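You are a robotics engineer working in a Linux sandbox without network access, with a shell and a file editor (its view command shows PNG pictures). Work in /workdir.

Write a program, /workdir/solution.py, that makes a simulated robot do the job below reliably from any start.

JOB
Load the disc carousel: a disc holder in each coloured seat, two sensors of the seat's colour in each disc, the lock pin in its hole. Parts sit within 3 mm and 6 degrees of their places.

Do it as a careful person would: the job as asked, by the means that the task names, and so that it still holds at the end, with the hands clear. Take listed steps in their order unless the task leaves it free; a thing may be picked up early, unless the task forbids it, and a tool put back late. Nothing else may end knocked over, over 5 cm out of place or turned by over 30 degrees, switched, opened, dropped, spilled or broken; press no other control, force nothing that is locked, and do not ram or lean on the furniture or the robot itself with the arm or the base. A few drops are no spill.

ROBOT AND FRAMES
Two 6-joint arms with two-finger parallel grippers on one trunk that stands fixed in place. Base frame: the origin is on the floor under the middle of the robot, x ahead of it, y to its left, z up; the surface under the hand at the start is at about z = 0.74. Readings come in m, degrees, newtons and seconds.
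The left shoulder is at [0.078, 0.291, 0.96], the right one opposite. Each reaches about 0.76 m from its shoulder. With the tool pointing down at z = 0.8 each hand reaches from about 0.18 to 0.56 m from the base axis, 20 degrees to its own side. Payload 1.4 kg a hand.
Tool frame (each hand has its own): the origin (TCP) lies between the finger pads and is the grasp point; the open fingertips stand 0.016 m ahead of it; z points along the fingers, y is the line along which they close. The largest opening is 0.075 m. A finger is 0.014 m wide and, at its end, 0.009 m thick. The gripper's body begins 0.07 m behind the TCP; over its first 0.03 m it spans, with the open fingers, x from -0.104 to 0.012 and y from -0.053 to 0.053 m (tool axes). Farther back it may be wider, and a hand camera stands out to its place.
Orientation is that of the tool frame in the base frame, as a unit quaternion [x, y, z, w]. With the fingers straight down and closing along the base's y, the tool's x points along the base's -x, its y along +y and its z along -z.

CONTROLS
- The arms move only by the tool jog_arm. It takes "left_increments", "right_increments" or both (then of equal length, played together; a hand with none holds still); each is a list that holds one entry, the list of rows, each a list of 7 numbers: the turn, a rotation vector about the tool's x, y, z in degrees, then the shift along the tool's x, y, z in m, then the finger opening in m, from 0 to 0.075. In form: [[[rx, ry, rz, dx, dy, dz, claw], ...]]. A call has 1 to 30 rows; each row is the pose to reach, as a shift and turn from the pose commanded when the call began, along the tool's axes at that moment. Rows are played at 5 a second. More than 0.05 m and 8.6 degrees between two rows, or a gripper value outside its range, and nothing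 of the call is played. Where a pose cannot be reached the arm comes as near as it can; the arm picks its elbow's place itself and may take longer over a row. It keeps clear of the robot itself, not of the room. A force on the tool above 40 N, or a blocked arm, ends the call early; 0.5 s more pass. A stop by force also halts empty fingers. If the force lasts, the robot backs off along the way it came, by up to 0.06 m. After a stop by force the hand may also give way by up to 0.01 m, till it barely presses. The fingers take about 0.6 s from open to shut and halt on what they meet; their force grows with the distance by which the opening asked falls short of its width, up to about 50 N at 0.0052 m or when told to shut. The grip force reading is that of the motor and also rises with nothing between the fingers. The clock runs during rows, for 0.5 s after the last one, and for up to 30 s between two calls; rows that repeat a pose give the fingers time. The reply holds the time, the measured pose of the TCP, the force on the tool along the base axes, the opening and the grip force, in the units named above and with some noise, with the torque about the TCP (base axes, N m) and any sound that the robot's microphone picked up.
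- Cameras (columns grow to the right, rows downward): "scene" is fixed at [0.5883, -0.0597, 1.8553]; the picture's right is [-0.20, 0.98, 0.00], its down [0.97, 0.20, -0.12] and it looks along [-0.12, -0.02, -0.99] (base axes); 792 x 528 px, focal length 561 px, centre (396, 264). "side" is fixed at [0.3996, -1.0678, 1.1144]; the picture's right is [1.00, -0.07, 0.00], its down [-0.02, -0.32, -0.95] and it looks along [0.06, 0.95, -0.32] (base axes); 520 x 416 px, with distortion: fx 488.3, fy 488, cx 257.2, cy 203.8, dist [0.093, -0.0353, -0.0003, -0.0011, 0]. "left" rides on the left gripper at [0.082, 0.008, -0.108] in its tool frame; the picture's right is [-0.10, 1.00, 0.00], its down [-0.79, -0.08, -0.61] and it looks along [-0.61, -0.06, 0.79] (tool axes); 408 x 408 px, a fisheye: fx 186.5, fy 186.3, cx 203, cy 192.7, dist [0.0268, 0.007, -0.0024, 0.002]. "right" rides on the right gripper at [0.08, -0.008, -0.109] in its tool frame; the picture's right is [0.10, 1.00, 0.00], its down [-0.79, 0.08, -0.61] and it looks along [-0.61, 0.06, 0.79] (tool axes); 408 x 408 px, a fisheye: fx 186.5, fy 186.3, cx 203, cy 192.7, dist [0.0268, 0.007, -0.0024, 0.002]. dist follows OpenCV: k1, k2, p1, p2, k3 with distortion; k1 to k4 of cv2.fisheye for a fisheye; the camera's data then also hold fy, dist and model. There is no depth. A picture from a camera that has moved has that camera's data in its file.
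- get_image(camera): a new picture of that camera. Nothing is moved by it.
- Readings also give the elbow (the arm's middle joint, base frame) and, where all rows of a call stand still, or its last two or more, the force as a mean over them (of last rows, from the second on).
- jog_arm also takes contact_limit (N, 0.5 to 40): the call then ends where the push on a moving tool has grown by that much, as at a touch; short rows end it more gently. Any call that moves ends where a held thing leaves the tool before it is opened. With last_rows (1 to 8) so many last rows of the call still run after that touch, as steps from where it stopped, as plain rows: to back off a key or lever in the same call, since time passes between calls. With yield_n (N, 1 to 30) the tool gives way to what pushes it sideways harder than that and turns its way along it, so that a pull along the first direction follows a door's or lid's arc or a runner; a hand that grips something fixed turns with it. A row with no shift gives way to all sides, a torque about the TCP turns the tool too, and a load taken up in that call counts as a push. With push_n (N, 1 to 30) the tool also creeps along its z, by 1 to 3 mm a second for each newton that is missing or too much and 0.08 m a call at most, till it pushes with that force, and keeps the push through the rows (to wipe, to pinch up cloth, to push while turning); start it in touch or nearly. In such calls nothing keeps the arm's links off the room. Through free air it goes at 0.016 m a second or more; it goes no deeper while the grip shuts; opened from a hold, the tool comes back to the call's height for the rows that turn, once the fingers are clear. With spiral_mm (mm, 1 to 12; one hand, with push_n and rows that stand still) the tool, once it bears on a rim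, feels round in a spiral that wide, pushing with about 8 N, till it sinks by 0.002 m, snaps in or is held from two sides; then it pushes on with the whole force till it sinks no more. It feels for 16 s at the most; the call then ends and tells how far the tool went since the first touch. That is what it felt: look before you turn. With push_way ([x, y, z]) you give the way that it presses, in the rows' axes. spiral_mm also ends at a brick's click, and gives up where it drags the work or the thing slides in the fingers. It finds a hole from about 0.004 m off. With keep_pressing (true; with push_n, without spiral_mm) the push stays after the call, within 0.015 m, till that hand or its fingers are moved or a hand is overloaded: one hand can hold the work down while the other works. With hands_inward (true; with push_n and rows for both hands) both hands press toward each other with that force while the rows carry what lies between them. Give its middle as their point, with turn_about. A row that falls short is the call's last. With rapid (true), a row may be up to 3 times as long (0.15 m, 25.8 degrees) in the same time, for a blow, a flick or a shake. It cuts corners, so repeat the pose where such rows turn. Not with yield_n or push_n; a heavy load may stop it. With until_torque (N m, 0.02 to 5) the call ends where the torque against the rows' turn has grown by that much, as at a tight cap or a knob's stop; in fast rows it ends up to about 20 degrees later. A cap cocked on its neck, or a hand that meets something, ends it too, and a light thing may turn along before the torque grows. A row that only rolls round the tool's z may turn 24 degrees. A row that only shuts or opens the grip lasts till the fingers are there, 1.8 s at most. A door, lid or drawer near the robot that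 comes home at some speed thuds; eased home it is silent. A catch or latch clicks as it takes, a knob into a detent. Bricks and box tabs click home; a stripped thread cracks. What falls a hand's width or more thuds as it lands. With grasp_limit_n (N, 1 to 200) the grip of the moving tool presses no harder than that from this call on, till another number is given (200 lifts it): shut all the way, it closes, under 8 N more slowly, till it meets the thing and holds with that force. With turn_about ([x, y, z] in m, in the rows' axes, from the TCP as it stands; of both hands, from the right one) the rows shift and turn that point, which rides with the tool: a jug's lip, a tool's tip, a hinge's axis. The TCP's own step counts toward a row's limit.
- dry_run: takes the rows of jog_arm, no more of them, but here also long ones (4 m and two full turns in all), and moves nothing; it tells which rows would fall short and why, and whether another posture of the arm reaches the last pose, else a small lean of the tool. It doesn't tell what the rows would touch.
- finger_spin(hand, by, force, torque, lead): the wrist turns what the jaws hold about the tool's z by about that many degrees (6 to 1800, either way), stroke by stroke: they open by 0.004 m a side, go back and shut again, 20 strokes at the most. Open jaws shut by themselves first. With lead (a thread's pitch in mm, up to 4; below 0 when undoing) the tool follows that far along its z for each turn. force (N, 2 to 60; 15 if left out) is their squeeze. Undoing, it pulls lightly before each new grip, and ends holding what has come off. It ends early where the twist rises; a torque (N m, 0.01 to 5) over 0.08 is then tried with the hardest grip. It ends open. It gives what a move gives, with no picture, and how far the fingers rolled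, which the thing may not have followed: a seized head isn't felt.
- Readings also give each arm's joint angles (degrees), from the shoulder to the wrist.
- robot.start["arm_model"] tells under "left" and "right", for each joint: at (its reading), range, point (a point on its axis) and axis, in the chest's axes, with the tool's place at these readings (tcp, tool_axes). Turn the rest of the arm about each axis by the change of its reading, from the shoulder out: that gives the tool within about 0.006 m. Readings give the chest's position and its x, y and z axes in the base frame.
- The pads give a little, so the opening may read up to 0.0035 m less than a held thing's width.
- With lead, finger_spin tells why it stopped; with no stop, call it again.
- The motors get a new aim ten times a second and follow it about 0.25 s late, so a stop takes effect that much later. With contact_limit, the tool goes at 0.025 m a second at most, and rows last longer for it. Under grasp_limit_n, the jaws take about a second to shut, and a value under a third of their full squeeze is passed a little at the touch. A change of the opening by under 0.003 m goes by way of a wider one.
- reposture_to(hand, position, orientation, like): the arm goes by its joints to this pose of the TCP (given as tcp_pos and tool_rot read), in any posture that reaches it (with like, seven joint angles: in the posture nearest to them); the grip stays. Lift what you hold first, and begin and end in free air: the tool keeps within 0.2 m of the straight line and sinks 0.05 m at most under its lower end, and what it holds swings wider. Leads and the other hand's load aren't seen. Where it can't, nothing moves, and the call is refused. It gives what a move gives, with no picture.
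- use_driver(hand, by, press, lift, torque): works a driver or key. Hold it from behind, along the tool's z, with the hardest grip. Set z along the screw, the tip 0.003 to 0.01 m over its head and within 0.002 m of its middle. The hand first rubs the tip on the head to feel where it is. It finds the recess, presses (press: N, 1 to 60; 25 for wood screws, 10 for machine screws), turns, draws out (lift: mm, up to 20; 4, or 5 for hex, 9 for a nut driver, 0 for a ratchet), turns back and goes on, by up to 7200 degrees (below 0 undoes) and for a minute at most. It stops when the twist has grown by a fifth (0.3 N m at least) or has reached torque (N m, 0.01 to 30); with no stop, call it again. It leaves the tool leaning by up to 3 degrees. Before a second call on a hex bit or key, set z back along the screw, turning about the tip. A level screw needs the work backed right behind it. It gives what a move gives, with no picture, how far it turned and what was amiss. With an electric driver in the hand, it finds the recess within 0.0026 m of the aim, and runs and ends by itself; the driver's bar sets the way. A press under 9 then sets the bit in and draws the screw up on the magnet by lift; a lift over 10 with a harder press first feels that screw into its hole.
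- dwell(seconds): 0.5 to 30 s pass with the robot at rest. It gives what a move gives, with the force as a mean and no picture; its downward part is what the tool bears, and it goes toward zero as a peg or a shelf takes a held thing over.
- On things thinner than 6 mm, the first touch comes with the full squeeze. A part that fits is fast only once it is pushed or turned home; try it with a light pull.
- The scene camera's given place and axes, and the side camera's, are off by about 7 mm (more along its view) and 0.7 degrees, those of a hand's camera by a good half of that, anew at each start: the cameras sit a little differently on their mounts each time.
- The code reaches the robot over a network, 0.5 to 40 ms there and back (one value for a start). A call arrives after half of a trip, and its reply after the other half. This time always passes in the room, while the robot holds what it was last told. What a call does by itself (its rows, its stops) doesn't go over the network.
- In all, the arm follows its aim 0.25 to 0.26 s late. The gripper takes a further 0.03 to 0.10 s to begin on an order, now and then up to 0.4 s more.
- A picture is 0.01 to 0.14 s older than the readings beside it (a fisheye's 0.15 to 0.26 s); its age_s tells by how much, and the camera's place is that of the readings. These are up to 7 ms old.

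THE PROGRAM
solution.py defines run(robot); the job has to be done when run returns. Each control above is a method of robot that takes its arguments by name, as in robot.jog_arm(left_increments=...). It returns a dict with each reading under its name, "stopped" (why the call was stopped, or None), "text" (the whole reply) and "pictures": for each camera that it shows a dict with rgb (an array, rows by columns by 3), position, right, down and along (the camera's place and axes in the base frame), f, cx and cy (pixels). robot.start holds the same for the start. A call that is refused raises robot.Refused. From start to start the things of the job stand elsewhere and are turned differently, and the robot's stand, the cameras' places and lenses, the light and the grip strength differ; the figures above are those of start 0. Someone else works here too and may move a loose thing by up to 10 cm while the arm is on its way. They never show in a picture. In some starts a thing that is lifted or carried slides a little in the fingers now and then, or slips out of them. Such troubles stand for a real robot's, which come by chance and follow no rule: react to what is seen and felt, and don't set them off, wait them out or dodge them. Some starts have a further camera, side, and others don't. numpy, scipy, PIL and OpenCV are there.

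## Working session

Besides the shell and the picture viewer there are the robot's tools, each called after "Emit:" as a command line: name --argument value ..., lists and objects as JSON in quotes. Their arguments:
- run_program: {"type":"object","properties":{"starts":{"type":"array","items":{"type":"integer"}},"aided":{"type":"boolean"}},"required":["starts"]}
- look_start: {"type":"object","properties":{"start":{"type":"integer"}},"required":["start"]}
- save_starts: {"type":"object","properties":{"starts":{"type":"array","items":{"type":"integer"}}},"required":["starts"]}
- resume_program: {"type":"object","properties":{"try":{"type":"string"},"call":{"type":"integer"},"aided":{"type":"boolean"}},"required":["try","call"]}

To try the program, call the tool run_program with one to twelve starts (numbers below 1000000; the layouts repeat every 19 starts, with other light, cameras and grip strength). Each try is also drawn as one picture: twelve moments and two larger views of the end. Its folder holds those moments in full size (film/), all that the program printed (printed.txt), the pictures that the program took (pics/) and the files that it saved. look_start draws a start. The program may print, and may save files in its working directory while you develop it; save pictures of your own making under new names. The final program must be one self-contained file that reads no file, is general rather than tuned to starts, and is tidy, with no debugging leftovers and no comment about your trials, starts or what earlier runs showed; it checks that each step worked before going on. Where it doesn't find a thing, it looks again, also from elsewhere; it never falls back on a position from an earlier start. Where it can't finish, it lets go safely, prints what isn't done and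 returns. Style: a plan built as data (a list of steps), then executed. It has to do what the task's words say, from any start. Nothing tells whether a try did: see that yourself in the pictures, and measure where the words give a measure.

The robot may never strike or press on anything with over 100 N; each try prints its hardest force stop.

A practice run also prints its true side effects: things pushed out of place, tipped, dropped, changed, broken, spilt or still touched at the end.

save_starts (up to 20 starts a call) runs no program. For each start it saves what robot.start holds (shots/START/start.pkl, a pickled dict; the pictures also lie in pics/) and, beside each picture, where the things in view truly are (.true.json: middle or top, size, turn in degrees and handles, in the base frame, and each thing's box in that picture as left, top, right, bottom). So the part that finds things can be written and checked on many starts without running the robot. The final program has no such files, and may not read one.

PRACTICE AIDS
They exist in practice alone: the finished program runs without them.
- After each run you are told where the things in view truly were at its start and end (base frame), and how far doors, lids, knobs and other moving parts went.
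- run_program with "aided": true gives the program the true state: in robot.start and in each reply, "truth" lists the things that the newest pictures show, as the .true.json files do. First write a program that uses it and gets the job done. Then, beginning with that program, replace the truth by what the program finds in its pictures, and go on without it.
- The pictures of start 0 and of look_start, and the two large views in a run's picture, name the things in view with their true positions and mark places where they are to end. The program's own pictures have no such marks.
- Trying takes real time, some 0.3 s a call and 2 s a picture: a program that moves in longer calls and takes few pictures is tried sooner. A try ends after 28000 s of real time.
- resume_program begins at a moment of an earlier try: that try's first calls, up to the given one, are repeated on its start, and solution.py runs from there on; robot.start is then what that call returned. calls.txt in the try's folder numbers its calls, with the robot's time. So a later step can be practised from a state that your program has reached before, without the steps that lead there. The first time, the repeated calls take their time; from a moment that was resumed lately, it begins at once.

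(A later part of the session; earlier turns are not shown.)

```bash
cd /workdir; cat src/p3_arm.py
```

```text
# ---------------------------------------------------------------- arms

class Chain:
    """One arm's six joints in the base frame, as its motors read them."""

    JOINTS = [0, 1, 3, 4, 5, 6]
    UPRIGHT = np.array([0, 0, 90, 90, 90, 0]) * DEG

    def __init__(self, start, side):
        model = start["arm_model"][side]
        chest = pose(np.array(start["chest axes"]).T, start["chest position"])
        self.limits = np.radians(model["range"])[self.JOINTS]
        self.first = self.zero = np.radians(model["at"])[self.JOINTS]
        self.points = moved(chest, np.array(model["point"])[self.JOINTS])
        self.axes = unit(np.array(model["axis"])[self.JOINTS]) @ chest[:3, :3].T
        self.tool = chest @ pose(Rotation.from_matrix(np.array(model["tool_axes"]).T).as_matrix(), model["tcp"])
        self.tool, self.points, self.axes = self.links(self.UPRIGHT)
        self.zero = self.UPRIGHT
        self.signs = np.sign(self.axes[range(6), [2, 1, 1, 1, 0, 2]])

    def links(self, joints):
        """The tool's frame, and each joint's point and axis."""
        frame, points, axes = pose(position=0 * joints[..., :3]), [], []
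        for k, (point, axis) in enumerate(zip(self.points, self.axes)):
            points.append(frame[..., :3, :3] @ point + frame[..., :3, 3])
            axes.append(frame[..., :3, :3] @ axis)
            rotation = turn(axis, joints[..., k] - self.zero[k])
            frame = frame @ pose(rotation, point - rotation @ point)
        return frame @ self.tool, np.stack(points, -2), np.stack(axes, -2)

    def forward(self, joints):
        return self.links(joints)[0]

    def solve(self, tool):
        """The joints for tool frames, and how far they stay from a limit or a straight elbow."""
        def planar(vector):
            return vector[..., 0] - 1j * vector[..., 2]

        points = self.points
        rotation = tool[..., :3, :3] @ self.tool[:3, :3].T
        wrist_at_zero = np.r_[points[5, :2], points[4, 2]]
        wrist = tool[..., :3, 3] - rotation @ (self.tool[:3, 3] - wrist_at_zero) - points[0]
        swing = np.arctan2(wrist[..., 1], wrist[..., 0])
        rest = turn(Z, -swing) @ rotation
        pitch = np.arctan2(rest[..., 0, 2], rest[..., 2, 2])
        lean = -np.arcsin(np.clip(rest[..., 1, 2], -1, 1))
        roll = np.arctan2(rest[..., 1, 0], rest[..., 1, 1])
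        span = (np.hypot(wrist[..., 0], wrist[..., 1]) - 1j * wrist[..., 2] - planar(points[1] - points[0])
                - planar(wrist_at_zero - points[3]) * np.exp(1j * pitch))
        upper, fore = planar(points[2] - points[1]), planar(points[3] - points[2])
        bend = np.arccos(np.clip((abs(span) ** 2 - abs(upper) ** 2 - abs(fore) ** 2) / (2 * abs(upper * fore)), -1, 1))
        elbow = bend - np.angle(fore / upper)
        shoulder = np.angle(span / (upper + fore * np.exp(1j * elbow)))
        joints = self.UPRIGHT + self.signs * np.stack([swing, shoulder, elbow, pitch - shoulder - elbow, lean, roll], -1)
        room = np.minimum(joints - self.limits[:, 0], self.limits[:, 1] - joints).min(-1)
        return joints, np.minimum(room, (bend - 12 * DEG) / 2)

    def weight(self, joints):
        """The torque of the arm's own weight on each joint, roughly."""
        tool, points, axes = self.links(joints)
        centres = [(points[..., k, :] + points[..., k + 1, :]) / 2 for k in (1, 2, 3)]
        centres += [points[..., 5, :], tool[..., :3, :3] @ (-0.044, 0, -0.09) + tool[..., :3, 3]]
        torques = np.zeros(joints.shape)
        for link, (centre, mass) in enumerate(zip(centres, (1.2, 1.0, 0.45, 0.4, 0.6)), 1):
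            levers = np.cross(centre[..., None, :] - points, -9.81 * mass * Z)
            torques += (axes * levers).sum(-1) * (np.arange(6) <= link)
        return torques


class Calibration:
    """Where an arm's camera truly is for given readings, learnt from views of the seats."""

    # Six numbers each: base, joint offsets, sag per N m, play by weight, play by motion, camera.
    MEAN = np.array([[0, 0, 0, 0, 0, 0], [0, 0, 0, 0, 0, 0], [0, 0.05, 0.07, 0.4, 0.65, 0],
                     [0, 0, 0, 0.15, 0.05, 0], [0.14, 0.07, 0.03, 0.03, 0.08, 0.04], [0, 0, 0, 0, 0, 0]]) * DEG
    SPREAD = np.array([[25 * MM, 25 * MM, 8 * MM, 0.3 * DEG, 0.3 * DEG, 2.5 * DEG],
                       np.array([0, 2, 2, 2, 2, 2]) * DEG, np.array([0, 0.05, 0.08, 0.25, 0.4, 0]) * DEG,
                       np.array([0, 0, 0, 0.15, 0.1, 0]) * DEG, np.full(6, 0.05 * DEG),
                       [5 * MM, 5 * MM, 5 * MM, 0.8 * DEG, 0.8 * DEG, 0.8 * DEG]])
    SCATTER = np.array([0.35 * MM] * 3 + [0.07 * DEG] * 3)

    def __init__(self, chain, mount, carousel):
        self.chain, self.mount, self.carousel = chain, mount, carousel
        self.state, self.covariance, self.views = np.zeros(36), np.eye(36), []

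    def terms(self, state):
        return np.moveaxis(self.MEAN + self.SPREAD * state.reshape(state.shape[:-1] + (6, 6)), -2, 0)

    @property
    def play(self):
        return np.maximum(self.terms(self.state)[4], 0.01 * DEG)

    def ends(self, terms):
        """The base frame in the carousel's, and the camera's frame in the tool's."""
        shoulder = pose(position=self.chain.points[0])
        return inverse(self.carousel) @ shoulder @ nudge(terms[0]) @ inverse(shoulder), self.mount @ nudge(terms[5])

    def droop(self, joints, terms):
        weight = self.chain.weight(joints)
        return terms[1] + terms[2] * weight + terms[3] * np.tanh(weight / 0.1)

    def camera(self, joints, slack, state=None):
        terms = self.terms(self.state if state is None else state)
        base, eye = self.ends(terms)
        return base @ self.chain.forward(joints + self.droop(joints, terms) - terms[4] * slack) @ eye

    def joints(self, cameras):
        """The readings for camera frames, with the play in the middle, and their margins."""
        terms = self.terms(self.state)
        base, eye = self.ends(terms)
        true = self.chain.solve(inverse(base) @ cameras @ inverse(eye))[0]
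        joints = true - self.droop(true - terms[1], terms)
        room = np.minimum(joints - self.chain.limits[:, 0], self.chain.limits[:, 1] - joints).min(-1)
        return joints, np.minimum(room, (np.minimum(true[..., 2], joints[..., 2]) - 12 * DEG) / 2)

    def misses(self, joints, slack, cameras):
        """How far the model is from camera frames, and the slopes of that."""
        states = self.state + np.vstack([np.zeros(36), 1e-4 * np.eye(36)])
        misses = steps_of(inverse(cameras) @ self.camera(joints, slack, states[:, None]))
        return misses[0], np.moveaxis(misses[1:] - misses[0], 0, -1) / 1e-4

    def spread(self, joints, slack):
        """The square root of the camera frame's covariance."""
        slopes = self.misses(joints[None], slack[None], self.camera(joints, slack)[None])[1][0]
        return np.linalg.cholesky(slopes @ self.covariance @ slopes.T + np.diag((1.5 * self.SCATTER) ** 2))

    def learn(self, joints, slack, camera, information):
        noise = np.linalg.inv(information + np.eye(6)) + np.diag(self.SCATTER ** 2)
        self.views.append((joints, slack, camera, np.linalg.inv(np.linalg.cholesky(noise))))
        joints, slack, cameras, whiten = map(np.array, zip(*self.views))
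        for _ in range(3):
            misses, slopes = self.misses(joints, slack, cameras)
            misses, slopes = (whiten @ misses[..., None])[..., 0], whiten @ slopes
            trust = np.ones(len(misses))
            if len(misses) > 6:
                trust = (1 + (misses ** 2).sum(1) / 25) ** -0.5
            misses, slopes = (misses * trust[:, None]).ravel(), (slopes * trust[:, None, None]).reshape(-1, 36)
            self.covariance = np.linalg.inv(slopes.T @ slopes + np.eye(36))
            self.state = self.state - self.covariance @ (slopes.T @ misses + self.state)


CRUISE, SWING = 0.165, 0.5


class Arm:
    """One arm with its gripper and camera. Its tool frames are true ones, in the carousel's frame."""

    # A moving joint trails its command by FRICTION, give or take JUMP. On turning back,
    # that changes by STICK for each degree.
    FRICTION = np.array([0.25, 0.8, 0.22, 0.36, 0.5, 0.44]) * DEG
    JUMP = np.array([0.03, 0.17, 0.15, 0.17, 0.22, 0.12]) * DEG
    STICK = np.array([1.2, 8.0, 3.0, 4.0, 5.0, 5.0])
    SUBSETS = np.indices((2,) * 6).reshape(6, -1).T

    def __init__(self, robot, side, carousel):
        self.robot, self.side = robot, side
        self.outward = 1 if side == "left" else -1
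        self.chain = Chain(robot.start, side)
        self.joints = self.command = self.chain.first
        self.slack = np.zeros(6)
        self.opening, self.width = WIDEST, robot.start[side + "_width"]
        self.mount = inverse(self.chain.forward(self.joints)) @ camera_pose(robot.start["pictures"][side])
        self.model = Calibration(self.chain, self.mount, carousel)
        self.trim = np.eye(4)
        self.parked = self.astray = False

    @property
    def tool(self):
        return self.trim @ self.model.camera(self.joints, self.slack) @ inverse(self.mount)

    @property
    def shoulder(self):
        return moved(inverse(self.model.carousel), self.chain.points[:1])[0]

    def reach(self, tools):
        """The joints for tool frames, and their margins."""
        return self.model.joints(inverse(self.trim) @ tools @ self.mount)

    def solids(self):
        """The whole arm, generously, as convex solids."""
        tool, points, _ = self.chain.links(self.joints)
        cube = box_points((-65,) * 3, (65,) * 3, (2, 2, 2))
        links = [np.vstack([points[a] + cube, points[b] + cube]) for a, b in ((0, 2), (2, 3), (3, 5))]
        hand = moved(tool, box_points((-130, -80, -150), (130, 80, 40), (2, 2, 2)))
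        return [moved(inverse(self.model.carousel), solid) for solid in links + [hand]]

    def note(self, joints):
        self.slack = np.clip(self.slack + (joints - self.joints) / self.model.play, -1, 1)
        self.joints = joints

    def read(self, reply):
        """Take the joints from a reply: its angles, refined by its finer reading of the tool."""
        joints = np.radians(reply[self.side + "_joint angles"])[Chain.JOINTS]
        told = pose(Rotation.from_quat(reply[self.side + "_tool_rot"]).as_matrix(), reply[self.side + "_tcp_pos"])
        misses = steps_of(inverse(told) @ self.chain.forward(joints + np.vstack([np.zeros(6), 1e-6 * np.eye(6)])))
        misses = misses / np.array([0.06 * MM] * 3 + [0.05 * DEG] * 3)
        slopes = (misses[1:] - misses[0]) / 1e-6
        self.note(joints - np.linalg.solve(slopes @ slopes.T + np.eye(6) / (0.04 * DEG) ** 2, slopes @ misses[0]))
        self.width = reply[self.side + "_width"]

    def send(self, commands, **options):
        """Play joint commands, a row each, with more rows between those that lie far apart."""
        rows, commands = [], np.array(commands)
        commands[:, 2] = np.maximum(commands[:, 2], 8 * DEG)
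        for start, end in zip([self.command, *commands], commands):
            for count in range(1, 200):
                frames = self.chain.forward(np.linspace(start, end, count + 1))
                steps = steps_of(inverse(frames[:-1]) @ frames[1:])
                if max(np.linalg.norm(steps[:, :3], axis=1).max() / 0.045,
                       np.linalg.norm(steps[:, 3:], axis=1).max() / (8.2 * DEG)) < 1:
                    break
            rows.extend(np.linspace(start, end, count + 1)[1:])
        for first in range(0, len(rows), 30):
            batch = np.array(rows[first:first + 30])
            steps = steps_of(inverse(self.chain.forward(self.command)) @ self.chain.forward(batch))
            table = np.c_[steps[:, 3:] / DEG, steps[:, :3], np.full(len(batch), self.opening)]
            reply = self.robot.jog_arm(**{self.side + "_increments": [table.tolist()]}, **options)
            self.command = batch[-1]
            self.read(reply)
            short = [str(reply[name]) for name in reply if name.startswith(self.side + " hand out of reach")]
            if reply["stopped"] or short:
                self.command, self.astray = self.joints, True
                raise Trouble(f"the {self.side} arm was stopped: {reply['stopped'] or short[0]}")
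        return reply

    def recover(self):
        """After a stop the arm's aim is not known: rise, and give it an aim by its joints."""
        self.astray = False
        self.line(self.within_reach(lifted(self.tool, max(CRUISE - self.tool[2, 3], 0.02)), 0.05), 20 * MM)
        aim = self.chain.forward(self.command)
        reply = self.robot.reposture_to(hand=self.side, position=aim[:3, 3].tolist(),
                                        orientation=Rotation.from_matrix(aim[:3, :3]).as_quat().tolist())
        self.read(reply)

    def follow(self, path, hold=0, **options):
        """Move along joint waypoints, leading each joint by its play and its friction."""
        play, most = self.model.play, self.FRICTION + 2 * self.JUMP
        joints, slack, lag, commands = self.joints, self.slack, np.clip(self.command - self.joints, -most, most), []
        for goal in path:
            travel = goal - (joints - play * slack)
            moving = np.abs(travel) > self.JUMP / 2
            slack = np.where(moving, np.sign(travel), slack)
            step = np.where(moving, goal + play * slack - joints, 0)
            limit = np.maximum(self.FRICTION, np.sign(step) * lag - np.abs(step) / 2)
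            lag = np.where(moving, np.clip(lag + self.STICK * step, -limit, limit), lag)
            joints = joints + step
            commands.append(joints + lag)
        return self.send(commands + commands[-1:] * hold, **options)

    def line(self, goal, step=10 * MM, hold=0, start=None):
        """Move the tool straight to a frame, by about one step a row."""
        start = self.tool if start is None else start
        change = steps_of(inverse(start) @ goal)
        count = max(1, round(np.linalg.norm(change[:3]) / step))
        path, margins = self.reach(start @ nudge(np.arange(1, count + 1)[:, None] / count * change))
        if margins.min() < -3 * DEG:
            raise Trouble(f"the {self.side} arm can't reach")
        return self.follow(path, hold)

    def within_reach(self, tool, pull=0.0):
        """The frame itself or, tilted or drawn towards the shoulder, the nearest that can be reached."""
        outward = unit((tool[:3, 3] - self.shoulder) * (1, 1, 0))
        tilts, pulls = [grid.ravel() for grid in np.meshgrid(np.arange(-24, 31) * DEG, np.linspace(0, pull, 21))]
        frames = pose(turn(np.cross(outward, Z), tilts) @ tool[:3, :3], tool[:3, 3] - pulls[:, None] * outward)
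        lack = np.maximum(2 * DEG - self.reach(frames)[1], 0)
        return frames[np.argmin(np.abs(tilts) + 5 * pulls + 20 * lack)]

    def travel(self, goal, hold=1):
        """Rise, swing over everything and come down to a frame."""
        def upright(frame):
            rise = max(CRUISE - frame[2, 3], 0)
            heights = np.linspace(0, rise, 1 + int(np.ceil(rise / (25 * MM))))[1:]
            return [frame] + [self.within_reach(lifted(frame, height), height / 4) for height in heights]

        if self.astray:
            self.recover()
        up, down = self.reach(np.array(upright(self.tool)))[0], self.reach(np.array(upright(goal)))[0]
        count = int(np.abs(down[-1] - up[-1]).max() / (20 * DEG)) + 2
        over = []
        for joints in np.linspace(up[-1], down[-1], count + 1)[1:-1]:
            frame = self.model.camera(joints, np.zeros(6)) @ inverse(self.mount)
            frame = lifted(frame, max(CRUISE - frame[2, 3], 0))
            offset = (frame[:3, 3] - self.shoulder) * (1, 1, 0)
            frame[:3, 3] -= unit(offset) * max(np.linalg.norm(offset) - SWING, 0)
            over.append(self.reach(self.within_reach(frame, 0.05))[0])
        self.parked = False
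        self.follow([*up[1:], up[-1], *over, down[-1], *down[::-1]], hold)

    def station(self, position, turned=0.0, tilt=0.0):
        """A frame to look or wait from, near a position, turned from the shoulder's bearing."""
        offset = (position - self.shoulder)[:2]
        bearing, distance = np.arctan2(offset[1], offset[0]), np.linalg.norm(offset)
        place = self.shoulder[:2] + offset * np.clip(distance, 0.28, 0.58) / distance
        return self.within_reach(pose(pointing(bearing + turned, tilt), (*place, position[2])), 0.15)

    def park(self):
        if not self.parked:
            aside = self.model.carousel[:3, :3].T @ (0.12, 0.26 * self.outward, 0)
            self.travel(self.station(self.shoulder * (1, 1, 0) + aside + 0.23 * Z), hold=0)
            self.parked = True

    def miss(self, goal, point=PAD):
        """How far a point of the tool is from where it is at a frame."""
        return (moved(self.tool, point[None]) - moved(goal, point[None]))[0]

    def settle(self, goal, leeway, point=PAD, rounds=8):
        """Bring a point of the tool to its goal, within a leeway aside, in height and in angle.

        Every joint that moves adds its own error, so as few are moved as will do.
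        """
        leeway = np.repeat(leeway, (2, 1, 3))
        for _ in range(rounds):
            true = self.joints - self.model.play * self.slack
            probes = true + np.vstack([np.zeros(6), 1e-5 * np.eye(6)])
            tools = self.trim @ self.model.camera(probes, 0) @ inverse(self.mount)
            misses = np.c_[moved(tools, point[None])[:, 0] - moved(goal, point[None]),
                           steps_of(tools @ inverse(goal))[:, 3:]] / leeway
            miss, slopes = misses[0], (misses[1:] - misses[0]) / 1e-5
            if max(np.linalg.norm(miss[:2]), abs(miss[2]), np.linalg.norm(miss[3:])) < 1:
                return True
            if np.linalg.norm(miss) > 8:
                self.follow([self.reach(goal)[0]], hold=1)
                continue
            steps = -miss @ np.linalg.pinv(self.SUBSETS[1:, :, None] * slopes)
            steps /= np.maximum(np.abs(steps).max(1, keepdims=True) / (1.5 * DEG), 1)
            steps *= np.abs(steps) > self.JUMP / 2
            costs = ((miss + steps @ slopes) ** 2).sum(1) + (steps != 0) @ (self.JUMP ** 2 * (slopes ** 2).sum(1))
            if not steps.any():
                break
            self.follow([true + steps[np.where(steps.any(1), costs, np.inf).argmin()]], hold=1)
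        return False

    def grip(self, opening, **options):
        self.opening = float(np.clip(opening, 0, WIDEST))
        return self.send([self.command], **options)

    def look(self, standing_on_plate=(), held=None):
        """Take a picture, and fit the camera's frame to the seats that show in it."""
        time.sleep(0.4)
        picture = self.robot.get_image(camera=self.side)["pictures"][self.side]
        self.note(self.chain.solve(camera_pose(picture) @ inverse(self.model.mount))[0])
        view = View(picture, self.model.camera(self.joints, self.slack))
        spread = self.model.spread(self.joints, self.slack)
        tool = view.frame @ inverse(self.mount)
        view.hidden = view.border | cv2.dilate(view.cover(hand_solids(tool, self.width)), np.ones((3, 3)))
        hidden = view.hidden | view.cover([solid_of(part) for part in standing_on_plate])
        if held is not None:
            hidden |= view.cover([solid_of(Part(held.colour, tool @ held.frame))])
        guess, reaches = view.frame, (4, 3, 2, 1.5)
        if len(self.model.views) < 4:
            view.frame = guess = inverse(find_seats(view, (0, 0), (0.2, 0.2), [0.0])) @ guess
            reaches = (10, 8, 6) + reaches
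        sight = (view, hidden, lambda steps: inverse(guess @ nudge(steps)), seat_edges)
        fit = fit_edges([sight], spread, reaches)
        view.located = fit.matched > 25 and fit.share > 0.55
        if view.located:
            view.frame = guess @ nudge(fit.steps)
            self.model.learn(self.joints, self.slack, view.frame, fit.information)
        else:
            view.frame = self.model.camera(self.joints, self.slack)
        self.trim = view.frame @ inverse(self.model.camera(self.joints, self.slack))
        view.width, view.fit = self.width, fit
        return view

    def find_fingers(self, views):
        """Fit the camera's place on the hand to the fingers' outline."""
        sights = [(view, view.border, lambda steps: inverse(self.model.mount @ nudge(steps)),
                   lambda eye, view=view: finger_edges(view.width)) for view in views]
        fit = fit_edges(sights, np.array([5 * MM] * 3 + [0.3 * DEG] * 3), (14, 10, 7, 5, 3, 2, 1.5))
        if fit.share < 0.5:
            raise Trouble(f"the {self.side} camera doesn't show the fingers")
        self.mount = self.model.mount @ nudge(fit.steps)
        return fit
```

```bash
cd /workdir; cat src/p4_plan.py src/p5_job.py
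```

```text
# ---------------------------------------------------------------- choosing grasps and ways

HEADINGS = np.arange(24) * 15 * DEG
TILTS = np.array([-40, -32, -24, -16, -8, 0, 8, 16, 22, 28, 33, 37, 41, 45, 50]) * DEG
HOVER, SPARE, DETOUR = 35 * MM, 7 * MM, 2.0

# The tool's frame in the part's, the part's width there, and how little the grasp is liked.
Grasp = namedtuple("Grasp", "frame width cost")
# How far the fingers may be rolled and turned on a sensor, which they square up as they shut.
Skew = namedtuple("Skew", "turn widening cost")
SKEWS = [Skew(pose(turn(Z, yaw * DEG) @ turn(Y, roll * DEG)), (abs(roll) / 8 + abs(yaw) / 4) * MM,
              3 * bool(roll or yaw) + (abs(roll) + abs(yaw)) / 12)
         for yaw in (0, -16, 16) for roll in (0, -12, 12, -24, 24)]
# One carry: who takes which part, how, and to which frame; the last one ends in the part's place.
Leg = namedtuple("Leg", "arm part grasp skew goal last cost")


def grasps_of(kind):
    grasps = []
    for heading in HEADINGS:
        across = abs(np.sin(heading))
        centre, (thin, wide) = kind.grip_height * Z, 2 * kind.head.half
        if kind is PIN_KIND:
            holds = [(centre, wide, 0.0)]
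        elif kind is DISC_KIND and (across < 0.72 or across > 0.999):
            short = wide / 2 - DISC.flat if across > 0.999 else 0
            holds = [(centre - short / 2 * X + up * MM * Z, wide - short, up / 2) for up in (0, 4)]
        elif kind is SENSOR_KIND and across > 0.999:
            holds = [(centre + MM * (along * Y + up * Z), thin, (abs(along) + up) / 6)
                     for along in (-7, 0, 7) for up in (0, 7)]
        elif kind is SENSOR_KIND and across < 0.001:
            holds = [(centre + 6 * MM * Z, wide, 1.0)]
        else:
            holds = []
        for point, width, cost in holds:
            for tilt, axes in zip(TILTS, pointing(heading, TILTS)):
                grasps.append(Grasp(pose(axes, point - axes @ PAD), width, cost + (tilt / (28 * DEG)) ** 2))
    return grasps


GRASPS = {kind: grasps_of(kind) for kind in (DISC_KIND, SENSOR_KIND, PIN_KIND)}


def skewed(grasp, skew):
    """A grasp as it is before the fingers shut."""
    pad = pose(position=moved(grasp.frame, PAD[None])[0])
    allowed = grasp.width < 15 * MM or not skew.cost
    return Grasp(pad @ skew.turn @ inverse(pad) @ grasp.frame, grasp.width + skew.widening,
                 grasp.cost + skew.cost if allowed else np.inf)


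def twins(kind, frame):
    """The frames in which a part looks the same as in the given one."""
    yaws = {DISC_KIND: HEADINGS[:1], SENSOR_KIND: HEADINGS[::12], PIN_KIND: HEADINGS}[kind]
    return frame @ pose(turn(Z, yaws))


def nearest_twin(kind, frame, other):
    frames = twins(kind, frame)
    return frames[(frames[:, :3, :3] * other[:3, :3]).sum((1, 2)).argmax()]


def least_gaps(points, obstacles):
    """The least distance of each set of points from some obstacles, up to 2 cm."""
    least, low, high = np.full(len(points), 0.02), points.min(1), points.max(1)
    for section, frame, top in obstacles:
        beyond = np.maximum(low - frame[:3, 3], frame[:3, 3] - high)[:, :2].max(1)
        near = (beyond < np.linalg.norm(section.half) + 0.02) & (low[:, 2] < top + 0.02)
        if near.any():
            aside, above = section.gap(moved(inverse(frame), points[near])), points[near, :, 2] - top
            gaps = np.where((aside > 0) & (above > 0), np.hypot(aside, above), np.maximum(aside, above))
            least[near] = np.minimum(least[near], gaps.min(1))
    return least


def shortfall(value, enough, scale):
    return (np.maximum(enough - value, 0) / scale) ** 2


class Planner:
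    """Chooses arm, grasp and way for a part, clear of everything else."""

    def __init__(self, arms, backdrop):
        self.arms, self.backdrop = arms, backdrop

    def clearance(self, arm, tools, opening, parts):
        """How far the hand stays from anything at each of some tool frames."""
        hand = hand_points(min(opening, WIDEST), arm.mount)
        points = moved(tools, hand)
        x, y, z = np.moveaxis(points, -1, 0)
        card = 0.87 * (np.interp(y, *self.backdrop, left=9, right=9) - x + np.minimum(z, 0.3) / 1.8)
        return np.min([np.minimum(z + 6 * MM, card).min(1),
                       least_gaps(points, STATION + [part.obstacle for part in parts]),
                       least_gaps(moved(arm.chain.forward(arm.reach(tools)[0]), hand), [TRUNK])], 0)

    def costs(self, arm, frames, grasps, parts, exactness=1.0):
        """For each frame of a part and each grasp: the cost of the arm being there.

        A nearly straight arm is unsteady, which matters the more, the more exact it has to be.
        """
        tools = frames[:, None] @ np.array([grasp.frame for grasp in grasps])
        joints, margins = arm.reach(tools)
        margins = np.minimum(margins, arm.reach(lifted(tools, exactness * 12 * MM))[1])
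        widths = np.array([grasp.width for grasp in grasps])
        costs = shortfall(margins, 10 * DEG, 7 * DEG) + exactness * shortfall(joints[..., 2], 58 * DEG, 30 * DEG)
        costs[margins < 2 * DEG] = np.inf
        for width in set(widths):
            chosen = np.isfinite(costs) & (widths == width)
            if chosen.any():
                gaps = self.clearance(arm, tools[chosen], width + SPARE, parts)
                costs[chosen] += np.where(gaps > MM, shortfall(gaps, 12 * MM, 7 * MM) + shortfall(gaps, 4 * MM, 2 * MM), np.inf)
        return costs

    def takes(self, part, others):
        """For each arm and grasp: the least cost of picking a part up, and the skew for that."""
        costs = []
        for skew in SKEWS if part.kind is SENSOR_KIND else SKEWS[:1]:
            grasps = [skewed(grasp, skew) for grasp in GRASPS[part.kind]]
            costs.append(np.array([self.costs(arm, part.frame[None], grasps, others)[0] for arm in self.arms])
                         + [grasp.cost for grasp in grasps])
            tools = part.frame @ np.array([grasp.frame for grasp in grasps])
            for arm, tool in part.failures:
                apart = np.linalg.norm(steps_of(inverse(tool) @ tools)[:, 3:], axis=1)
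                costs[-1][self.arms.index(arm)] += 5 * np.exp(-apart / (20 * DEG))
            if costs[0].min() < SKEWS[1].cost:
                break
        return np.min(costs, 0), np.argmin(costs, 0)

    def spots(self, arms, part, others):
        """Free places on the table where a part may be set down on its way."""
        grid = box_points((-120, -300, 0), (240, 300, 0), (25, 41, 1))
        gaps = np.min([section.gap(moved(inverse(frame), grid))
                       for section, frame, _ in STATION + [other.obstacle for other in others]]
                      + [np.interp(grid[:, 1], *self.backdrop) - grid[:, 0]], 0) - part.kind.bulk.half.max()
        stretch = np.array([np.linalg.norm((grid - arm.shoulder)[:, :2], axis=1) for arm in arms])
        merit = np.minimum(gaps, 45 * MM) * 3 - np.maximum(np.abs(stretch - 0.36).max(0), 0.06)
        merit[gaps < 10 * MM] = -np.inf
        spots = []
        while len(spots) < 5 and np.isfinite(merit.max()):
            spots.append(grid[merit.argmax()])
            merit[np.linalg.norm(grid - spots[-1], axis=1) < 40 * MM] = -np.inf
        return spots

    def legs(self, part, goal, parts, detour=DETOUR, later=()):
        """Ways to carry a part on: to its goal, or else to a spot from which that is easier.

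        The later parts will be on the carousel by the time it is fetched from there.
        """
        others = [other for other in parts if other is not part]
        grasps, goals = GRASPS[part.kind], twins(part.kind, goal)
        takes, skews = self.takes(part, others)
        puts = np.array([self.costs(arm, goals, grasps, others, 3.0) for arm in self.arms])
        direct = takes[:, None] + puts
        a, g, k = np.unravel_index(direct.argmin(), direct.shape)
        legs = [Leg(self.arms[a], part, grasps[k], SKEWS[skews[a, k]], goals[g], True, direct.min())]
        onward = puts.min(1) + [grasp.cost for grasp in grasps]
        if takes.min() + onward.min() + detour < direct.min():
            a, b = takes.min(1).argmin(), onward.min(1).argmin()
            firsts, seconds = np.argsort(takes[a])[:16], np.argsort(onward[b])[:16]
            for spot in self.spots([self.arms[a], self.arms[b]], part, others):
                frames = pose(turn(Z, HEADINGS), spot)
                down = self.costs(self.arms[a], frames, [grasps[k] for k in firsts], others)
                up = self.costs(self.arms[b], frames, [grasps[k] for k in seconds], others + list(later))
                total = takes[a, firsts] + down + (up + onward[b, seconds]).min(1)[:, None] + detour
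                y, k = np.unravel_index(total.argmin(), total.shape)
                legs.append(Leg(self.arms[a], part, grasps[firsts[k]], SKEWS[skews[a, firsts[k]]],
                                frames[y], False, total.min()))
        return [leg for leg in legs if np.isfinite(leg.cost)]




# ---------------------------------------------------------------- the job

# A step fits one part: at a frame on the carousel or on the part of an earlier step, so deep.
Step = namedtuple("Step", "name colour holder frame depth")
DISC_STEPS = {seat: Step(f"disc holder in the {seat} seat", "black", None, frame, RING_TOP - SEAT_FLOOR)
              for seat, frame in SEATS.items()}
PLAN = [*DISC_STEPS.values(),
        *[Step(f"{seat} sensor in the {slot} slot", seat, DISC_STEPS[seat].name, frame, SLOT_DEPTH)
          for seat in ("green", "blue", "purple", "red", "yellow") for slot, frame in SLOTS.items()],
        Step("lock pin in its hole", "orange", None, LOCK, LOCK_DEPTH)]

# Places to look from: x, y towards the arm's own side, z; turn to that side, tilt; opening.
SURVEY = [((-0.10, 0.08, 0.21), 0, 0, 75), ((-0.09, -0.04, 0.17), 65, 5, 75), ((0.0, 0.0, 0.17), 0, 30, 45),
          ((0.0, 0.10, 0.17), -70, 5, 15), ((0.10, 0.22, 0.17), -85, 15, 75), ((-0.08, 0.36, 0.21), 0, 0, 75)]
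TABLE_AREA = np.array([(-0.24, -0.62), (0.30, 0.62)])

# Leeways of a pose: aside, in height, in angle.
ROUGH, CLOSE, FINE = (1.5 * MM, 2.5 * MM, 1.2 * DEG), (MM, 1.5 * MM, 1.2 * DEG), (0.6 * MM, 1.8 * MM, DEG)


def on_table(part, shift, yaw):
    """The spread of a part that stands at a known height."""
    return shift, shift, 0, 0, 0, 0 if part.kind is PIN_KIND else yaw


def nominal(step):
    """The part of a step, at its place on the carousel."""
    holder = [nominal(other).frame for other in PLAN if other.name == step.holder]
    return Part(step.colour, holder[0] @ step.frame if holder else step.frame)


class Job:
    def __init__(self, robot):
        self.robot, self.loose, self.fitted = robot, [], {}
        view, self.carousel = locate_carousel(robot.start["pictures"]["scene"])
        self.scene_frame = view.frame
        self.arms = [Arm(robot, side, self.carousel) for side in ("left", "right")]

    @property
    def parts(self):
        return self.loose + list(self.fitted.values())

    def others(self, part):
        return [other for other in self.parts if other is not part]

    def scene_view(self):
        for arm in self.arms:
            arm.park()
        view = View(self.robot.get_image(camera="scene")["pictures"]["scene"], self.scene_frame)
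        view.hidden |= view.cover([solid for arm in self.arms for solid in arm.solids()])
        return view

    def look(self, arm, held=None):
        return arm.look(self.fitted.values(), held)

    def survey(self):
        scene = self.scene_view()
        self.planner = Planner(self.arms, find_backdrop(scene))
        self.take_stock(scene, (0, 0), 1.0)
        for arm in self.arms:
            views = []
            for (x, y, z), turned, tilt, opening in SURVEY:
                arm.opening = opening * MM
                arm.travel(arm.station(np.array([x, y * arm.outward, z]), turned * arm.outward * DEG, tilt * DEG))
                views.append(self.look(arm))
            arm.find_fingers(views)
            arm.park()
            for view in views:
                self.take_stock(view, view.frame[:2, 3], 0.25)

    def take_stock(self, view, centre, half):
        """Bring the loose parts up to date with what a view shows of a square of the table."""
        low, high = np.clip([np.subtract(centre, half), np.add(centre, half)], *TABLE_AREA)
        on_plate = [solid_of(part) for part in self.fitted.values()]
        hidden = view.hidden | view.cover(on_plate + [PLATE.prism(PLATE_BOTTOM, RING_TOP)])
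        table = table_colour(view, hidden)
        self.loose = [part for part in self.loose
                      if np.abs(part.frame[:2, 3] - centre).max() > half or not vanished(view, hidden, table, part)]
        for new in sorted(find_parts(view, hidden, table, low, high), key=lambda part: -part.match):
            old = min(self.loose, key=new.distance, default=None)
            if new.match < 0.55:
                break
            if old is None or new.distance(old) > new.kind.bulk.half.min() + old.kind.bulk.half.min():
                self.loose.append(new)
            elif old.view is not view and new.match ** 2 / new.grain > 0.8 * old.match ** 2 / old.grain:
                old.frame = nearest_twin(new.kind, new.frame, old.frame)
                old.colour, old.grain, old.match, old.view = new.colour, new.grain, new.match, view

    def refit(self, view, part, spread, others=(), seated=False, gripped=False):
        """Fit a part's frame anew to a view."""
        hidden = view.border if gripped and part.kind is not DISC_KIND else view.hidden
        hidden = hidden | view.cover([solid_of(other) for other in others if other is not part])
        part.frame, fit = fit_part(view, hidden, part.colour, part.frame, spread, (5, 3, 2, 1.5), seated)
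        return fit

    def opening(self, arm, tool, width, others):
        """The opening that leaves as much room outside the fingers as inside."""
        spares = np.array([7, 10, 13, 16]) * MM
        gaps = [self.planner.clearance(arm, tool[None], width + spare, others)[0] for spare in spares]
        return min(width + spares[np.minimum(spares / 2, gaps).argmax()], WIDEST)

    def take(self, leg):
        """Pick a part up; gives it with its frame in the tool's."""
        def tool(height=0.0):
            return lifted(part.frame @ grasp.frame, height)

        arm, part, grasp = leg.arm, leg.part, skewed(leg.grasp, leg.skew)
        planned = Part(part.colour, part.frame)
        arm.opening = self.opening(arm, tool(), grasp.width, self.others(part))
        arm.travel(arm.within_reach(tool(HOVER + 15 * MM)))
        view = self.look(arm)
        self.take_stock(view, part.frame[:2, 3], 0.14)
        if part not in self.loose or part.colour != planned.colour or part.distance(planned) > 10 * MM:
            raise Trouble("the part has been moved")
        self.refit(view, part, on_table(part, 3 * MM, 6 * DEG))
        above = part.kind.height - part.kind.grip_height + 12 * MM
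        arm.line(arm.within_reach(tool(above)), hold=1)
        self.refit(self.look(arm), part, on_table(part, 2 * MM, 4 * DEG))
        arm.settle(arm.within_reach(tool(above)), ROUGH)
        arm.line(tool(), 5 * MM, hold=1)
        arm.settle(tool(), CLOSE)
        arm.grip(0)
        if not -5 * MM < arm.width - leg.grasp.width < 2 * MM:
            arm.grip(grasp.width + SPARE)
            raise Trouble("the fingers missed the part")
        view = self.look(arm)
        if leg.skew.cost:
            part.frame = arm.tool @ inverse(leg.grasp.frame)
        self.refit(view, part, on_table(part, 2 * MM, 3 * DEG), gripped=True)
        self.loose.remove(part)
        held = Part(part.colour, inverse(arm.tool) @ part.frame)
        under = PLATE.gap(part.frame[:2, 3]) - part.kind.bulk.half.max() - 4 * MM
        if part.kind is DISC_KIND and under < 0:
            arm.line(pose(position=4 * MM * Z - under * unit(part.frame[:3, 3] * (1, 1, 0))) @ arm.tool, 4 * MM)
        arm.line(arm.within_reach(lifted(arm.tool, HOVER)))
        return held

    def sight(self, arm, held, holder):
        """Look, and fit the held part and the disc that it goes into; gives the held part in the room."""
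        view = self.look(arm, held)
        part = Part(held.colour, arm.tool @ held.frame)
        yaw = 0 if part.kind is PIN_KIND else 2 * DEG
        self.refit(view, part, (MM, MM, 0.2 * MM, 0.3 * DEG, 0.3 * DEG, yaw), gripped=True)
        held.frame = inverse(arm.tool) @ part.frame
        if holder:
            self.refit(view, holder, on_table(holder, MM, 3 * DEG), [part, *self.fitted.values()], True)
        return part

    def put(self, arm, held, grasp, goal, depth, holder=None):
        """Set a held part into a place of some depth; the goal is in the holder's frame, if any."""
        def place():
            return holder.frame @ goal if holder else goal

        def tool(height):
            return lifted(place(), height) @ inverse(held.frame)

        arm.travel(arm.within_reach(tool(depth + 22 * MM)))
        self.sight(arm, held, holder)
        for _ in range(8):
            arm.line(tool(depth + 7 * MM), 5 * MM, hold=1)
            self.sight(arm, held, holder)
            foot = held.frame[:3, 3]
            arm.settle(tool(depth + 5 * MM), FINE if depth else ROUGH, foot)
            entry = max(depth - 6 * MM, -3 * MM)
            arm.line(tool(entry), 3 * MM, hold=1)
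            if entry > 0 and arm.miss(tool(entry), foot)[2] < 3.5 * MM:
                arm.line(tool(-3 * MM), 3 * MM, hold=1)
            part = self.sight(arm, held, holder)
            if part.frame[2, 3] - place()[2, 3] < 1.8 * MM:
                break
        else:
            print("not home")
        arm.send([arm.joints])
        arm.grip(grasp.width + SPARE)
        arm.line(arm.within_reach(lifted(arm.tool, HOVER)), 7 * MM, hold=1)
        part.frame = standing(*part.frame[:2, 3], place()[2, 3], yaw_of(part.frame))
        self.refit(self.look(arm), part, on_table(part, 2 * MM, 3 * DEG), self.parts, depth > 0)
        return part

    def carry(self, leg, step=None):
        for arm in self.arms:
            if arm is not leg.arm:
                arm.park()
        try:
            held = self.take(leg)
        except Trouble:
            leg.part.failures += ((leg.arm, leg.part.frame @ leg.grasp.frame),)
            raise
        if leg.last:
            holder = self.fitted.get(step.holder)
            goal = inverse(holder.frame) @ leg.goal if holder else leg.goal
            self.fitted[step.name] = self.put(leg.arm, held, leg.grasp, goal, step.depth, holder)
        else:
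            self.loose.append(self.put(leg.arm, held, leg.grasp, leg.goal, 0))

    def make_room(self):
        """Move parts away that the loaded carousel would shut in."""
        loaded = [nominal(step) for step in PLAN[:-1]]
        for part in [part for part in self.loose if part.kind is not DISC_KIND]:
            now, then = [self.planner.takes(part, self.others(part) + more)[0].min() for more in ([], loaded)]
            if then > now + 3:
                goal = next(nominal(step).frame for step in PLAN if step.colour == part.colour)
                legs = [leg for leg in self.planner.legs(part, goal, self.parts, -99, loaded) if not leg.last]
                if legs:
                    self.carry(min(legs, key=lambda leg: leg.cost))

    def do(self, step, detour):
        if step.holder and step.holder not in self.fitted:
            raise Trouble("its disc holder is missing")
        goal = self.fitted[step.holder].frame @ step.frame if step.holder else step.frame
        if not any(part.colour == step.colour for part in self.loose):
            self.take_stock(self.scene_view(), (0, 0), 1.0)
        legs = [leg for part in self.loose if part.colour == step.colour
                for leg in self.planner.legs(part, goal, self.parts, detour)]
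        if not legs:
            raise Trouble("no such part can be reached")
        self.carry(min(legs, key=lambda leg: leg.cost), step)


def run(robot):
    job = Job(robot)
    job.survey()
    try:
        job.make_room()
    except Trouble as trouble:
        print("room", trouble)
    for step in PLAN:
        for attempt in range(4):
            try:
                job.do(step, DETOUR * (1 + attempt))
            except Trouble as trouble:
                print(step.name, trouble)
            if step.name in job.fitted:
                break
    for arm in job.arms:
        arm.park()
```

```bash
cd /workdir; cat dev/wrap.py dev/lib.py dev/ed.py dev/v.py dev/z.py dev/a1.py
```

```text
# ---- dev wrap
import pickle, time, traceback, sys
np.set_printoptions(precision=4,suppress=True,linewidth=200)
LOG=[];NOTES=[];TXT=[];JOB=[]
def say(*a): TXT.append(f"{len(LOG)-1:4d} "+' '.join(str(x) for x in a))
def mm(v): return '['+' '.join(f'{x*1000:.1f}' for x in v)+']'
def six(e): return mm(e[:3])+'['+' '.join(f'{x/DEG:.1f}' for x in e[3:])+']'
class Logged:
    def __init__(s,robot): s.r=robot;s.start=robot.start;s.Refused=robot.Refused
    def __getattr__(s,name):
        def call(**kw):
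            t=time.time();r=getattr(s.r,name)(**kw);LOG.append((name,kw,r,time.time()-t))
            odd={k:v for k,v in r.items() if v and not k.startswith(('left_','right_','chest','left joints','right joints')) and k not in('text','time_s','truth','pictures')}
            if odd: say('TEXT',odd)
            return r
        return call
def hook(cls,name):
    def deco(f):
        old=getattr(cls,name)
        setattr(cls,name,lambda s,*a,**k:f(old,s,*a,**k))
    return deco
@hook(Arm,'send')
def _(old,s,commands,**kw):
    q0,c0=s.joints,s.command
    try: return old(s,commands,**kw)
    finally: NOTES.append(('send',len(LOG),s.side,dict(q0=q0,c0=c0,cmds=np.array(commands),q=s.joints,slack=s.slack,tool=s.tool,opening=s.opening,width=s.width)))
@hook(Arm,'look')
def _(old,s,*a,**kw):
    before=s.trim@s.model.camera(s.joints,s.slack);t0=s.tool
    v=old(s,*a,**kw);v.index=len(LOG)
    NOTES.append(('look',len(LOG),s.side,dict(frame=v.frame,located=v.located,fit=tuple(v.fit),q=s.joints,slack=s.slack,width=s.width,mount=s.mount,state=s.model.state,before=before,hidden=np.packbits(v.hidden))))
    say('  look',s.side[0],v.located,v.fit.matched,round(v.fit.share,2),'tip moved',mm(moved(s.tool,PAD[None])[0]-moved(t0,PAD[None])[0]),'q',(s.joints/DEG).round(0).astype(int).tolist())
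    return v
@hook(Arm,'settle')
def _(old,s,goal,leeway,point=PAD,**kw):
    n=len(LOG);m0=s.miss(goal,point);r=old(s,goal,leeway,point,**kw)
    say('  settle',r,len(LOG)-n,mm(m0),'->',mm(s.miss(goal,point)),(steps_of(s.tool@inverse(goal))[3:]/DEG).round(1));return r
@hook(Arm,'line')
def _(old,s,goal,*a,**kw):
    r=old(s,goal,*a,**kw);say('  line z',mm(goal[2:3,3]),'miss',mm(s.miss(goal)),'F',r[s.side+'_contact_force']);return r
@hook(Arm,'grip')
def _(old,s,*a,**kw):
    r=old(s,*a,**kw);say('  grip',mm([s.opening,s.width]),r[s.side+'_gripper_force']);return r
@hook(Job,'refit')
def _(old,s,view,part,*a,**kw):
    f0=part.frame;r=old(s,view,part,*a,**kw)
    NOTES.append(('refit',getattr(view,'index',0),part.colour,dict(before=f0,frame=part.frame,fit=tuple(r))))
    say('    refit',part.colour,r.matched,round(r.share,2),six(steps_of(inverse(f0)@part.frame)),'at',mm(part.frame[:3,3]),round(yaw_of(part.frame)/DEG,1));return r
@hook(Job,'take')
def _(old,s,leg):
    part,grasp=leg.part,leg.grasp;NOTES.append(('take',len(LOG),leg.arm.side,dict(colour=part.colour,frame=part.frame,grasp=grasp.frame,width=grasp.width,skew=leg.skew.turn,last=leg.last,carousel=s.carousel)))
    say(' TAKE',leg.arm.side,part.colour,mm(part.frame[:3,3]),'tilt',round(np.arcsin(-grasp.frame[2,0])/DEG),'w',mm([grasp.width]),'pad',mm(moved(grasp.frame,PAD[None])[0]),'skew',(steps_of(leg.skew.turn)[4:]/DEG).round(),'cost',round(leg.cost,1),'last',leg.last);h=old(s,leg)
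    say('  held off',six(steps_of(grasp.frame@h.frame)));return h
@hook(Job,'put')
def _(old,s,arm,held,grasp,goal,depth,holder=None):
    NOTES.append(('put',len(LOG),arm.side,dict(goal=holder.frame@goal if holder else goal,depth=depth,held=held.frame)));say(' PUT',mm((holder.frame@goal if holder else goal)[:3,3]));p=old(s,arm,held,grasp,goal,depth,holder)
    say('  placed off',six(steps_of(inverse(holder.frame@goal if holder else goal)@p.frame)));return p
@hook(Job,'do')
def _(old,s,step,*a):
    JOB[:]=[s];say('STEP',step.name,'loose',[(p.colour[:3],round(float(p.match),2)) for p in s.loose] if step is PLAN[0] else len(s.loose))
    try: return old(s,step,*a)
    except Trouble as t: say('TROUBLE',t);raise
_run=run
def run(robot):
    LOG.append(('start',{},robot.start,0));t=time.time()
    try: _run(Logged(robot))
    except Exception: print(traceback.format_exc(limit=-4))
    finally:
        for l in LOG[1:]:
            for p in l[2].get('pictures',{}).values(): p['rgb']=cv2.imencode('.png',p['rgb'])[1]
        pickle.dump((LOG,NOTES),open('log.pkl','wb'));open('log.txt','w').write('\n'.join(TXT)+'\n')
        print('real',round(time.time()-t),'in calls',round(sum(l[3] for l in LOG)),'calls',len(LOG))
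import glob,pickle,json,time,sys
for f in sorted(glob.glob('/workdir/src/p[0-9]*.py')): exec(compile(open(f).read(),f,'exec'))
np.set_printoptions(precision=4,suppress=True,linewidth=200)
def sv(n,im): cv2.imwrite('/workdir/tmp/'+n,np.ascontiguousarray(im[...,::-1]) if im.ndim==3 else im)
def truth(s):
    names={}
    for c in ('scene','side','left','right'):
        for t in json.load(open(f'/workdir/shots/{s}/pics/000_{c}.true.json'))['things']: names[(t['name'],tuple(t['centre']))]=t
    return [tpart(t) for t in names.values()]
def tpart(t):
    n=t['name'];col='black' if 'disc' in n else 'orange' if 'pin' in n else n.split('-')[0]
    F=standing(*t['centre'][:2],t['centre'][2]-t['size'][2]/2,t['yaw']*DEG)
    return Part(col,F)
def big(view,s=3): return cv2.resize(view.lens['rgb'],None,fx=s,fy=s,interpolation=cv2.INTER_CUBIC)
def dots(im,uv,s=3,col=(255,0,255)):
    for u in (uv+.5)*s-.5:
        if np.abs(u).max()<5000: cv2.circle(im,(int(round(u[0]*16)),int(round(u[1]*16))),12,col,-1,cv2.LINE_AA,4)
    return im
def drawpart(im,view,p,s=3,col=(255,0,255),seated=False):
    e=part_edges(p.colour,(inverse(p.frame)@view.frame)[:3,3],seated)
    return dots(im,view.project(moved(p.frame,e[:,0])),s,col)
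def loadrun(run):
    if not run.startswith('runs'): run=glob.glob('/workdir/runs/'+run.replace('_','_start'))[0]
    LOG,NOTES=pickle.load(open(run+'/log.pkl','rb'))
    V={}
    for k,i,sd,d in NOTES:
        if k=='look':
            pic=dict(LOG[i-1][2]['pictures'][sd]);pic['rgb']=cv2.imdecode(pic['rgb'],1)
            v=View(pic,d['frame']);v.hidden=np.unpackbits(d['hidden']).reshape(v.hidden.shape);v.note=d;v.side=sd;v.refits=[];v.truth=LOG[i-1][2].get('truth');V[i-1]=v
        if k=='refit' and i-1 in V: V[i-1].refits.append((sd,d))
    return LOG,NOTES,V
def crop(v,s=4,half=60,rings=True,centre=None):
    im=big(v,s);raw=im.copy()
    if rings: dots(im,v.project(seat_edges(v.frame[:3,3])[:,0]),s,(0,255,255))
    for col,d in v.refits: drawpart(im,v,Part(col,d['frame']),s)
    for c in cv2.findContours(cv2.resize(v.hidden,None,fx=s,fy=s,interpolation=cv2.INTER_NEAREST),cv2.RETR_LIST,cv2.CHAIN_APPROX_NONE)[0]: cv2.polylines(im,[c],True,(0,255,0),1)
    c=v.pixels(moved(inverse(v.note['mount']),np.array([[0,0,0.025]])))[0] if centre is None else np.array(centre)
    x,y=(np.clip(c,half,408-half)*s).astype(int)
    return [a[y-half*s:y+half*s,x-half*s:x+half*s] for a in (raw,im)]
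def sub(f,a,b,n=1):
    f='/workdir/'+(f if '/' in f else [x for x in __import__('glob').glob('src/'+f+'*.py',root_dir='/workdir')][0])
    s=open(f).read();assert s.count(a)>=1,('missing',a);assert n!=1 or s.count(a)==1,('many',a);open(f,'w').write(s.replace(a,b))
def between(f,a,b,new):
    f='/workdir/'+(f if '/' in f else [x for x in __import__('glob').glob('src/'+f+'*.py',root_dir='/workdir')][0])
    s=open(f).read();i=s.index(a);j=s.index(b,i) if b else len(s);open(f,'w').write(s[:i]+new+s[j:])
from lib import *
# v.py RUN scale half idx...
LOG,NOTES,V=loadrun(sys.argv[1]);s,half=int(sys.argv[2]),int(sys.argv[3])
ims=[]
for i in map(int,sys.argv[4:]):
    a,b=crop(V[i],s,half);b=b.copy();cv2.putText(b,str(i),(3,14),0,0.5,(255,255,0),1);ims.append(b)
n=min(len(ims),max(1,1600//(2*half*s)));ims+=[ims[0]*0]*(-len(ims)%n)
sv('a.png',np.vstack([np.hstack(ims[i:i+n]) for i in range(0,len(ims),n)]))
from lib import *
# z.py scale half RUN:idx[:x:y]... raw crops with gamma
s,half=int(sys.argv[1]),int(sys.argv[2]);ims=[];cache={}
for a in sys.argv[3:]:
    a=a.split(':');V=cache.setdefault(a[0],None) or loadrun(a[0])[2];cache[a[0]]=V;v=V[min(k for k in V if k>=int(a[1]))]
    if len(a)==3: c=v.project(moved(v.refits[int(a[2])][1]['frame'],np.array([[0,0,0.018]])))[0]
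    else: c=tuple(map(int,a[2:])) if len(a)>2 else None
    b=crop(v,s,half,centre=c)[0];b=(255*(b/255.)**0.6).astype(np.uint8).copy();cv2.putText(b,':'.join(a[:2]),(3,14),0,0.5,(255,255,0),1);ims.append(b)
n=min(len(ims),max(1,1600//(2*half*s)));ims+=[ims[0]*0]*(-len(ims)%n)
sv('a.png',np.vstack([np.hstack(ims[i:i+n]) for i in range(0,len(ims),n)]))
from lib import *
def truths(v,C):
    P=[tpart(t) for t in v.truth]
    for p in P:
        p.frame=inverse(C)@p.frame@standing(0,0,0,-90*DEG if p.colour=='black' else 90*DEG)
        if p.colour=='black': p.frame=p.frame@standing(0.002,0)
    return P
def trueC(NOTES):
    C=[d for k,i,s,d in NOTES if k=='take'][0]['carousel']
    return standing(np.round((C[0,3]-0.03)/0.05)*0.05+0.03,np.round((C[1,3]-0.03)/0.05)*0.05+0.03,0.74)
def f(v,n=1): return '['+' '.join(f'{x:5.{n}f}' for x in v)+']'
if __name__=='__main__':
  for run in sys.argv[1:]:
    LOG,NOTES,V=loadrun(run);C=trueC(NOTES)
    puts=[(i,d) for k,i,s,d in NOTES if k=='put'];takes=[(i,d) for k,i,s,d in NOTES if k=='take']
    for i0,d in puts:
        if abs(d['depth']-0.009)>1e-4: continue
        i1=min([i for i,_ in takes if i>i0]+[9999]);tk=[t for i,t in takes if i<i0][-1]
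        rows=[]
        for i in V:
            v=V[i]
            if not i0<=i<i1 or len(v.refits)<2: continue
            (c,s),(_,h)=v.refits[:2];T=truths(v,C)
            try:
                ts=min([p for p in T if p.colour==c],key=lambda p:np.linalg.norm(p.frame[:3,3]-s['frame'][:3,3]));th=min([p for p in T if p.colour=='black'],key=lambda p:np.linalg.norm(p.frame[:3,3]-h['frame'][:3,3]))
            except ValueError: continue
            slot=min(SLOTS.values(),key=lambda S:np.linalg.norm((h['frame']@S)[:2,3]-d['goal'][:2,3]))
            mid=s['frame']@standing(0,0,0.018);tm=nearest_twin(SENSOR_KIND,ts.frame,s['frame'])@standing(0,0,0.018)
            tool=v.frame@inverse(v.note['mount']);H=pose(turn(Z,yaw_of(th.frame)))
            e=lambda a,b:np.r_[H[:3,:3].T@(a[:3,3]-b[:3,3])*1000,((yaw_of(a)-yaw_of(b))/DEG+90)%180-90]
            rows.append((i,e(tm,th.frame@slot@standing(0,0,0.018)),e(mid,tm),e(h['frame'],th.frame),H[:3,:3].T@tool[:3,0]))
        A=np.array([r[2] for r in rows]);B=np.array([r[3] for r in rows])
        print(run,i0,c[:3],'w',round(tk['width']*1000),'tool x',f(rows[0][4]),'err sensor',f(A.mean(0)),'disc',f(B.mean(0)))
        print('      low:',' '.join(f"({r[1][0]:.1f},{r[1][1]:.1f},{r[1][2]:.0f},{r[1][3]:.0f}°)" for r in rows[2::2]))
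```

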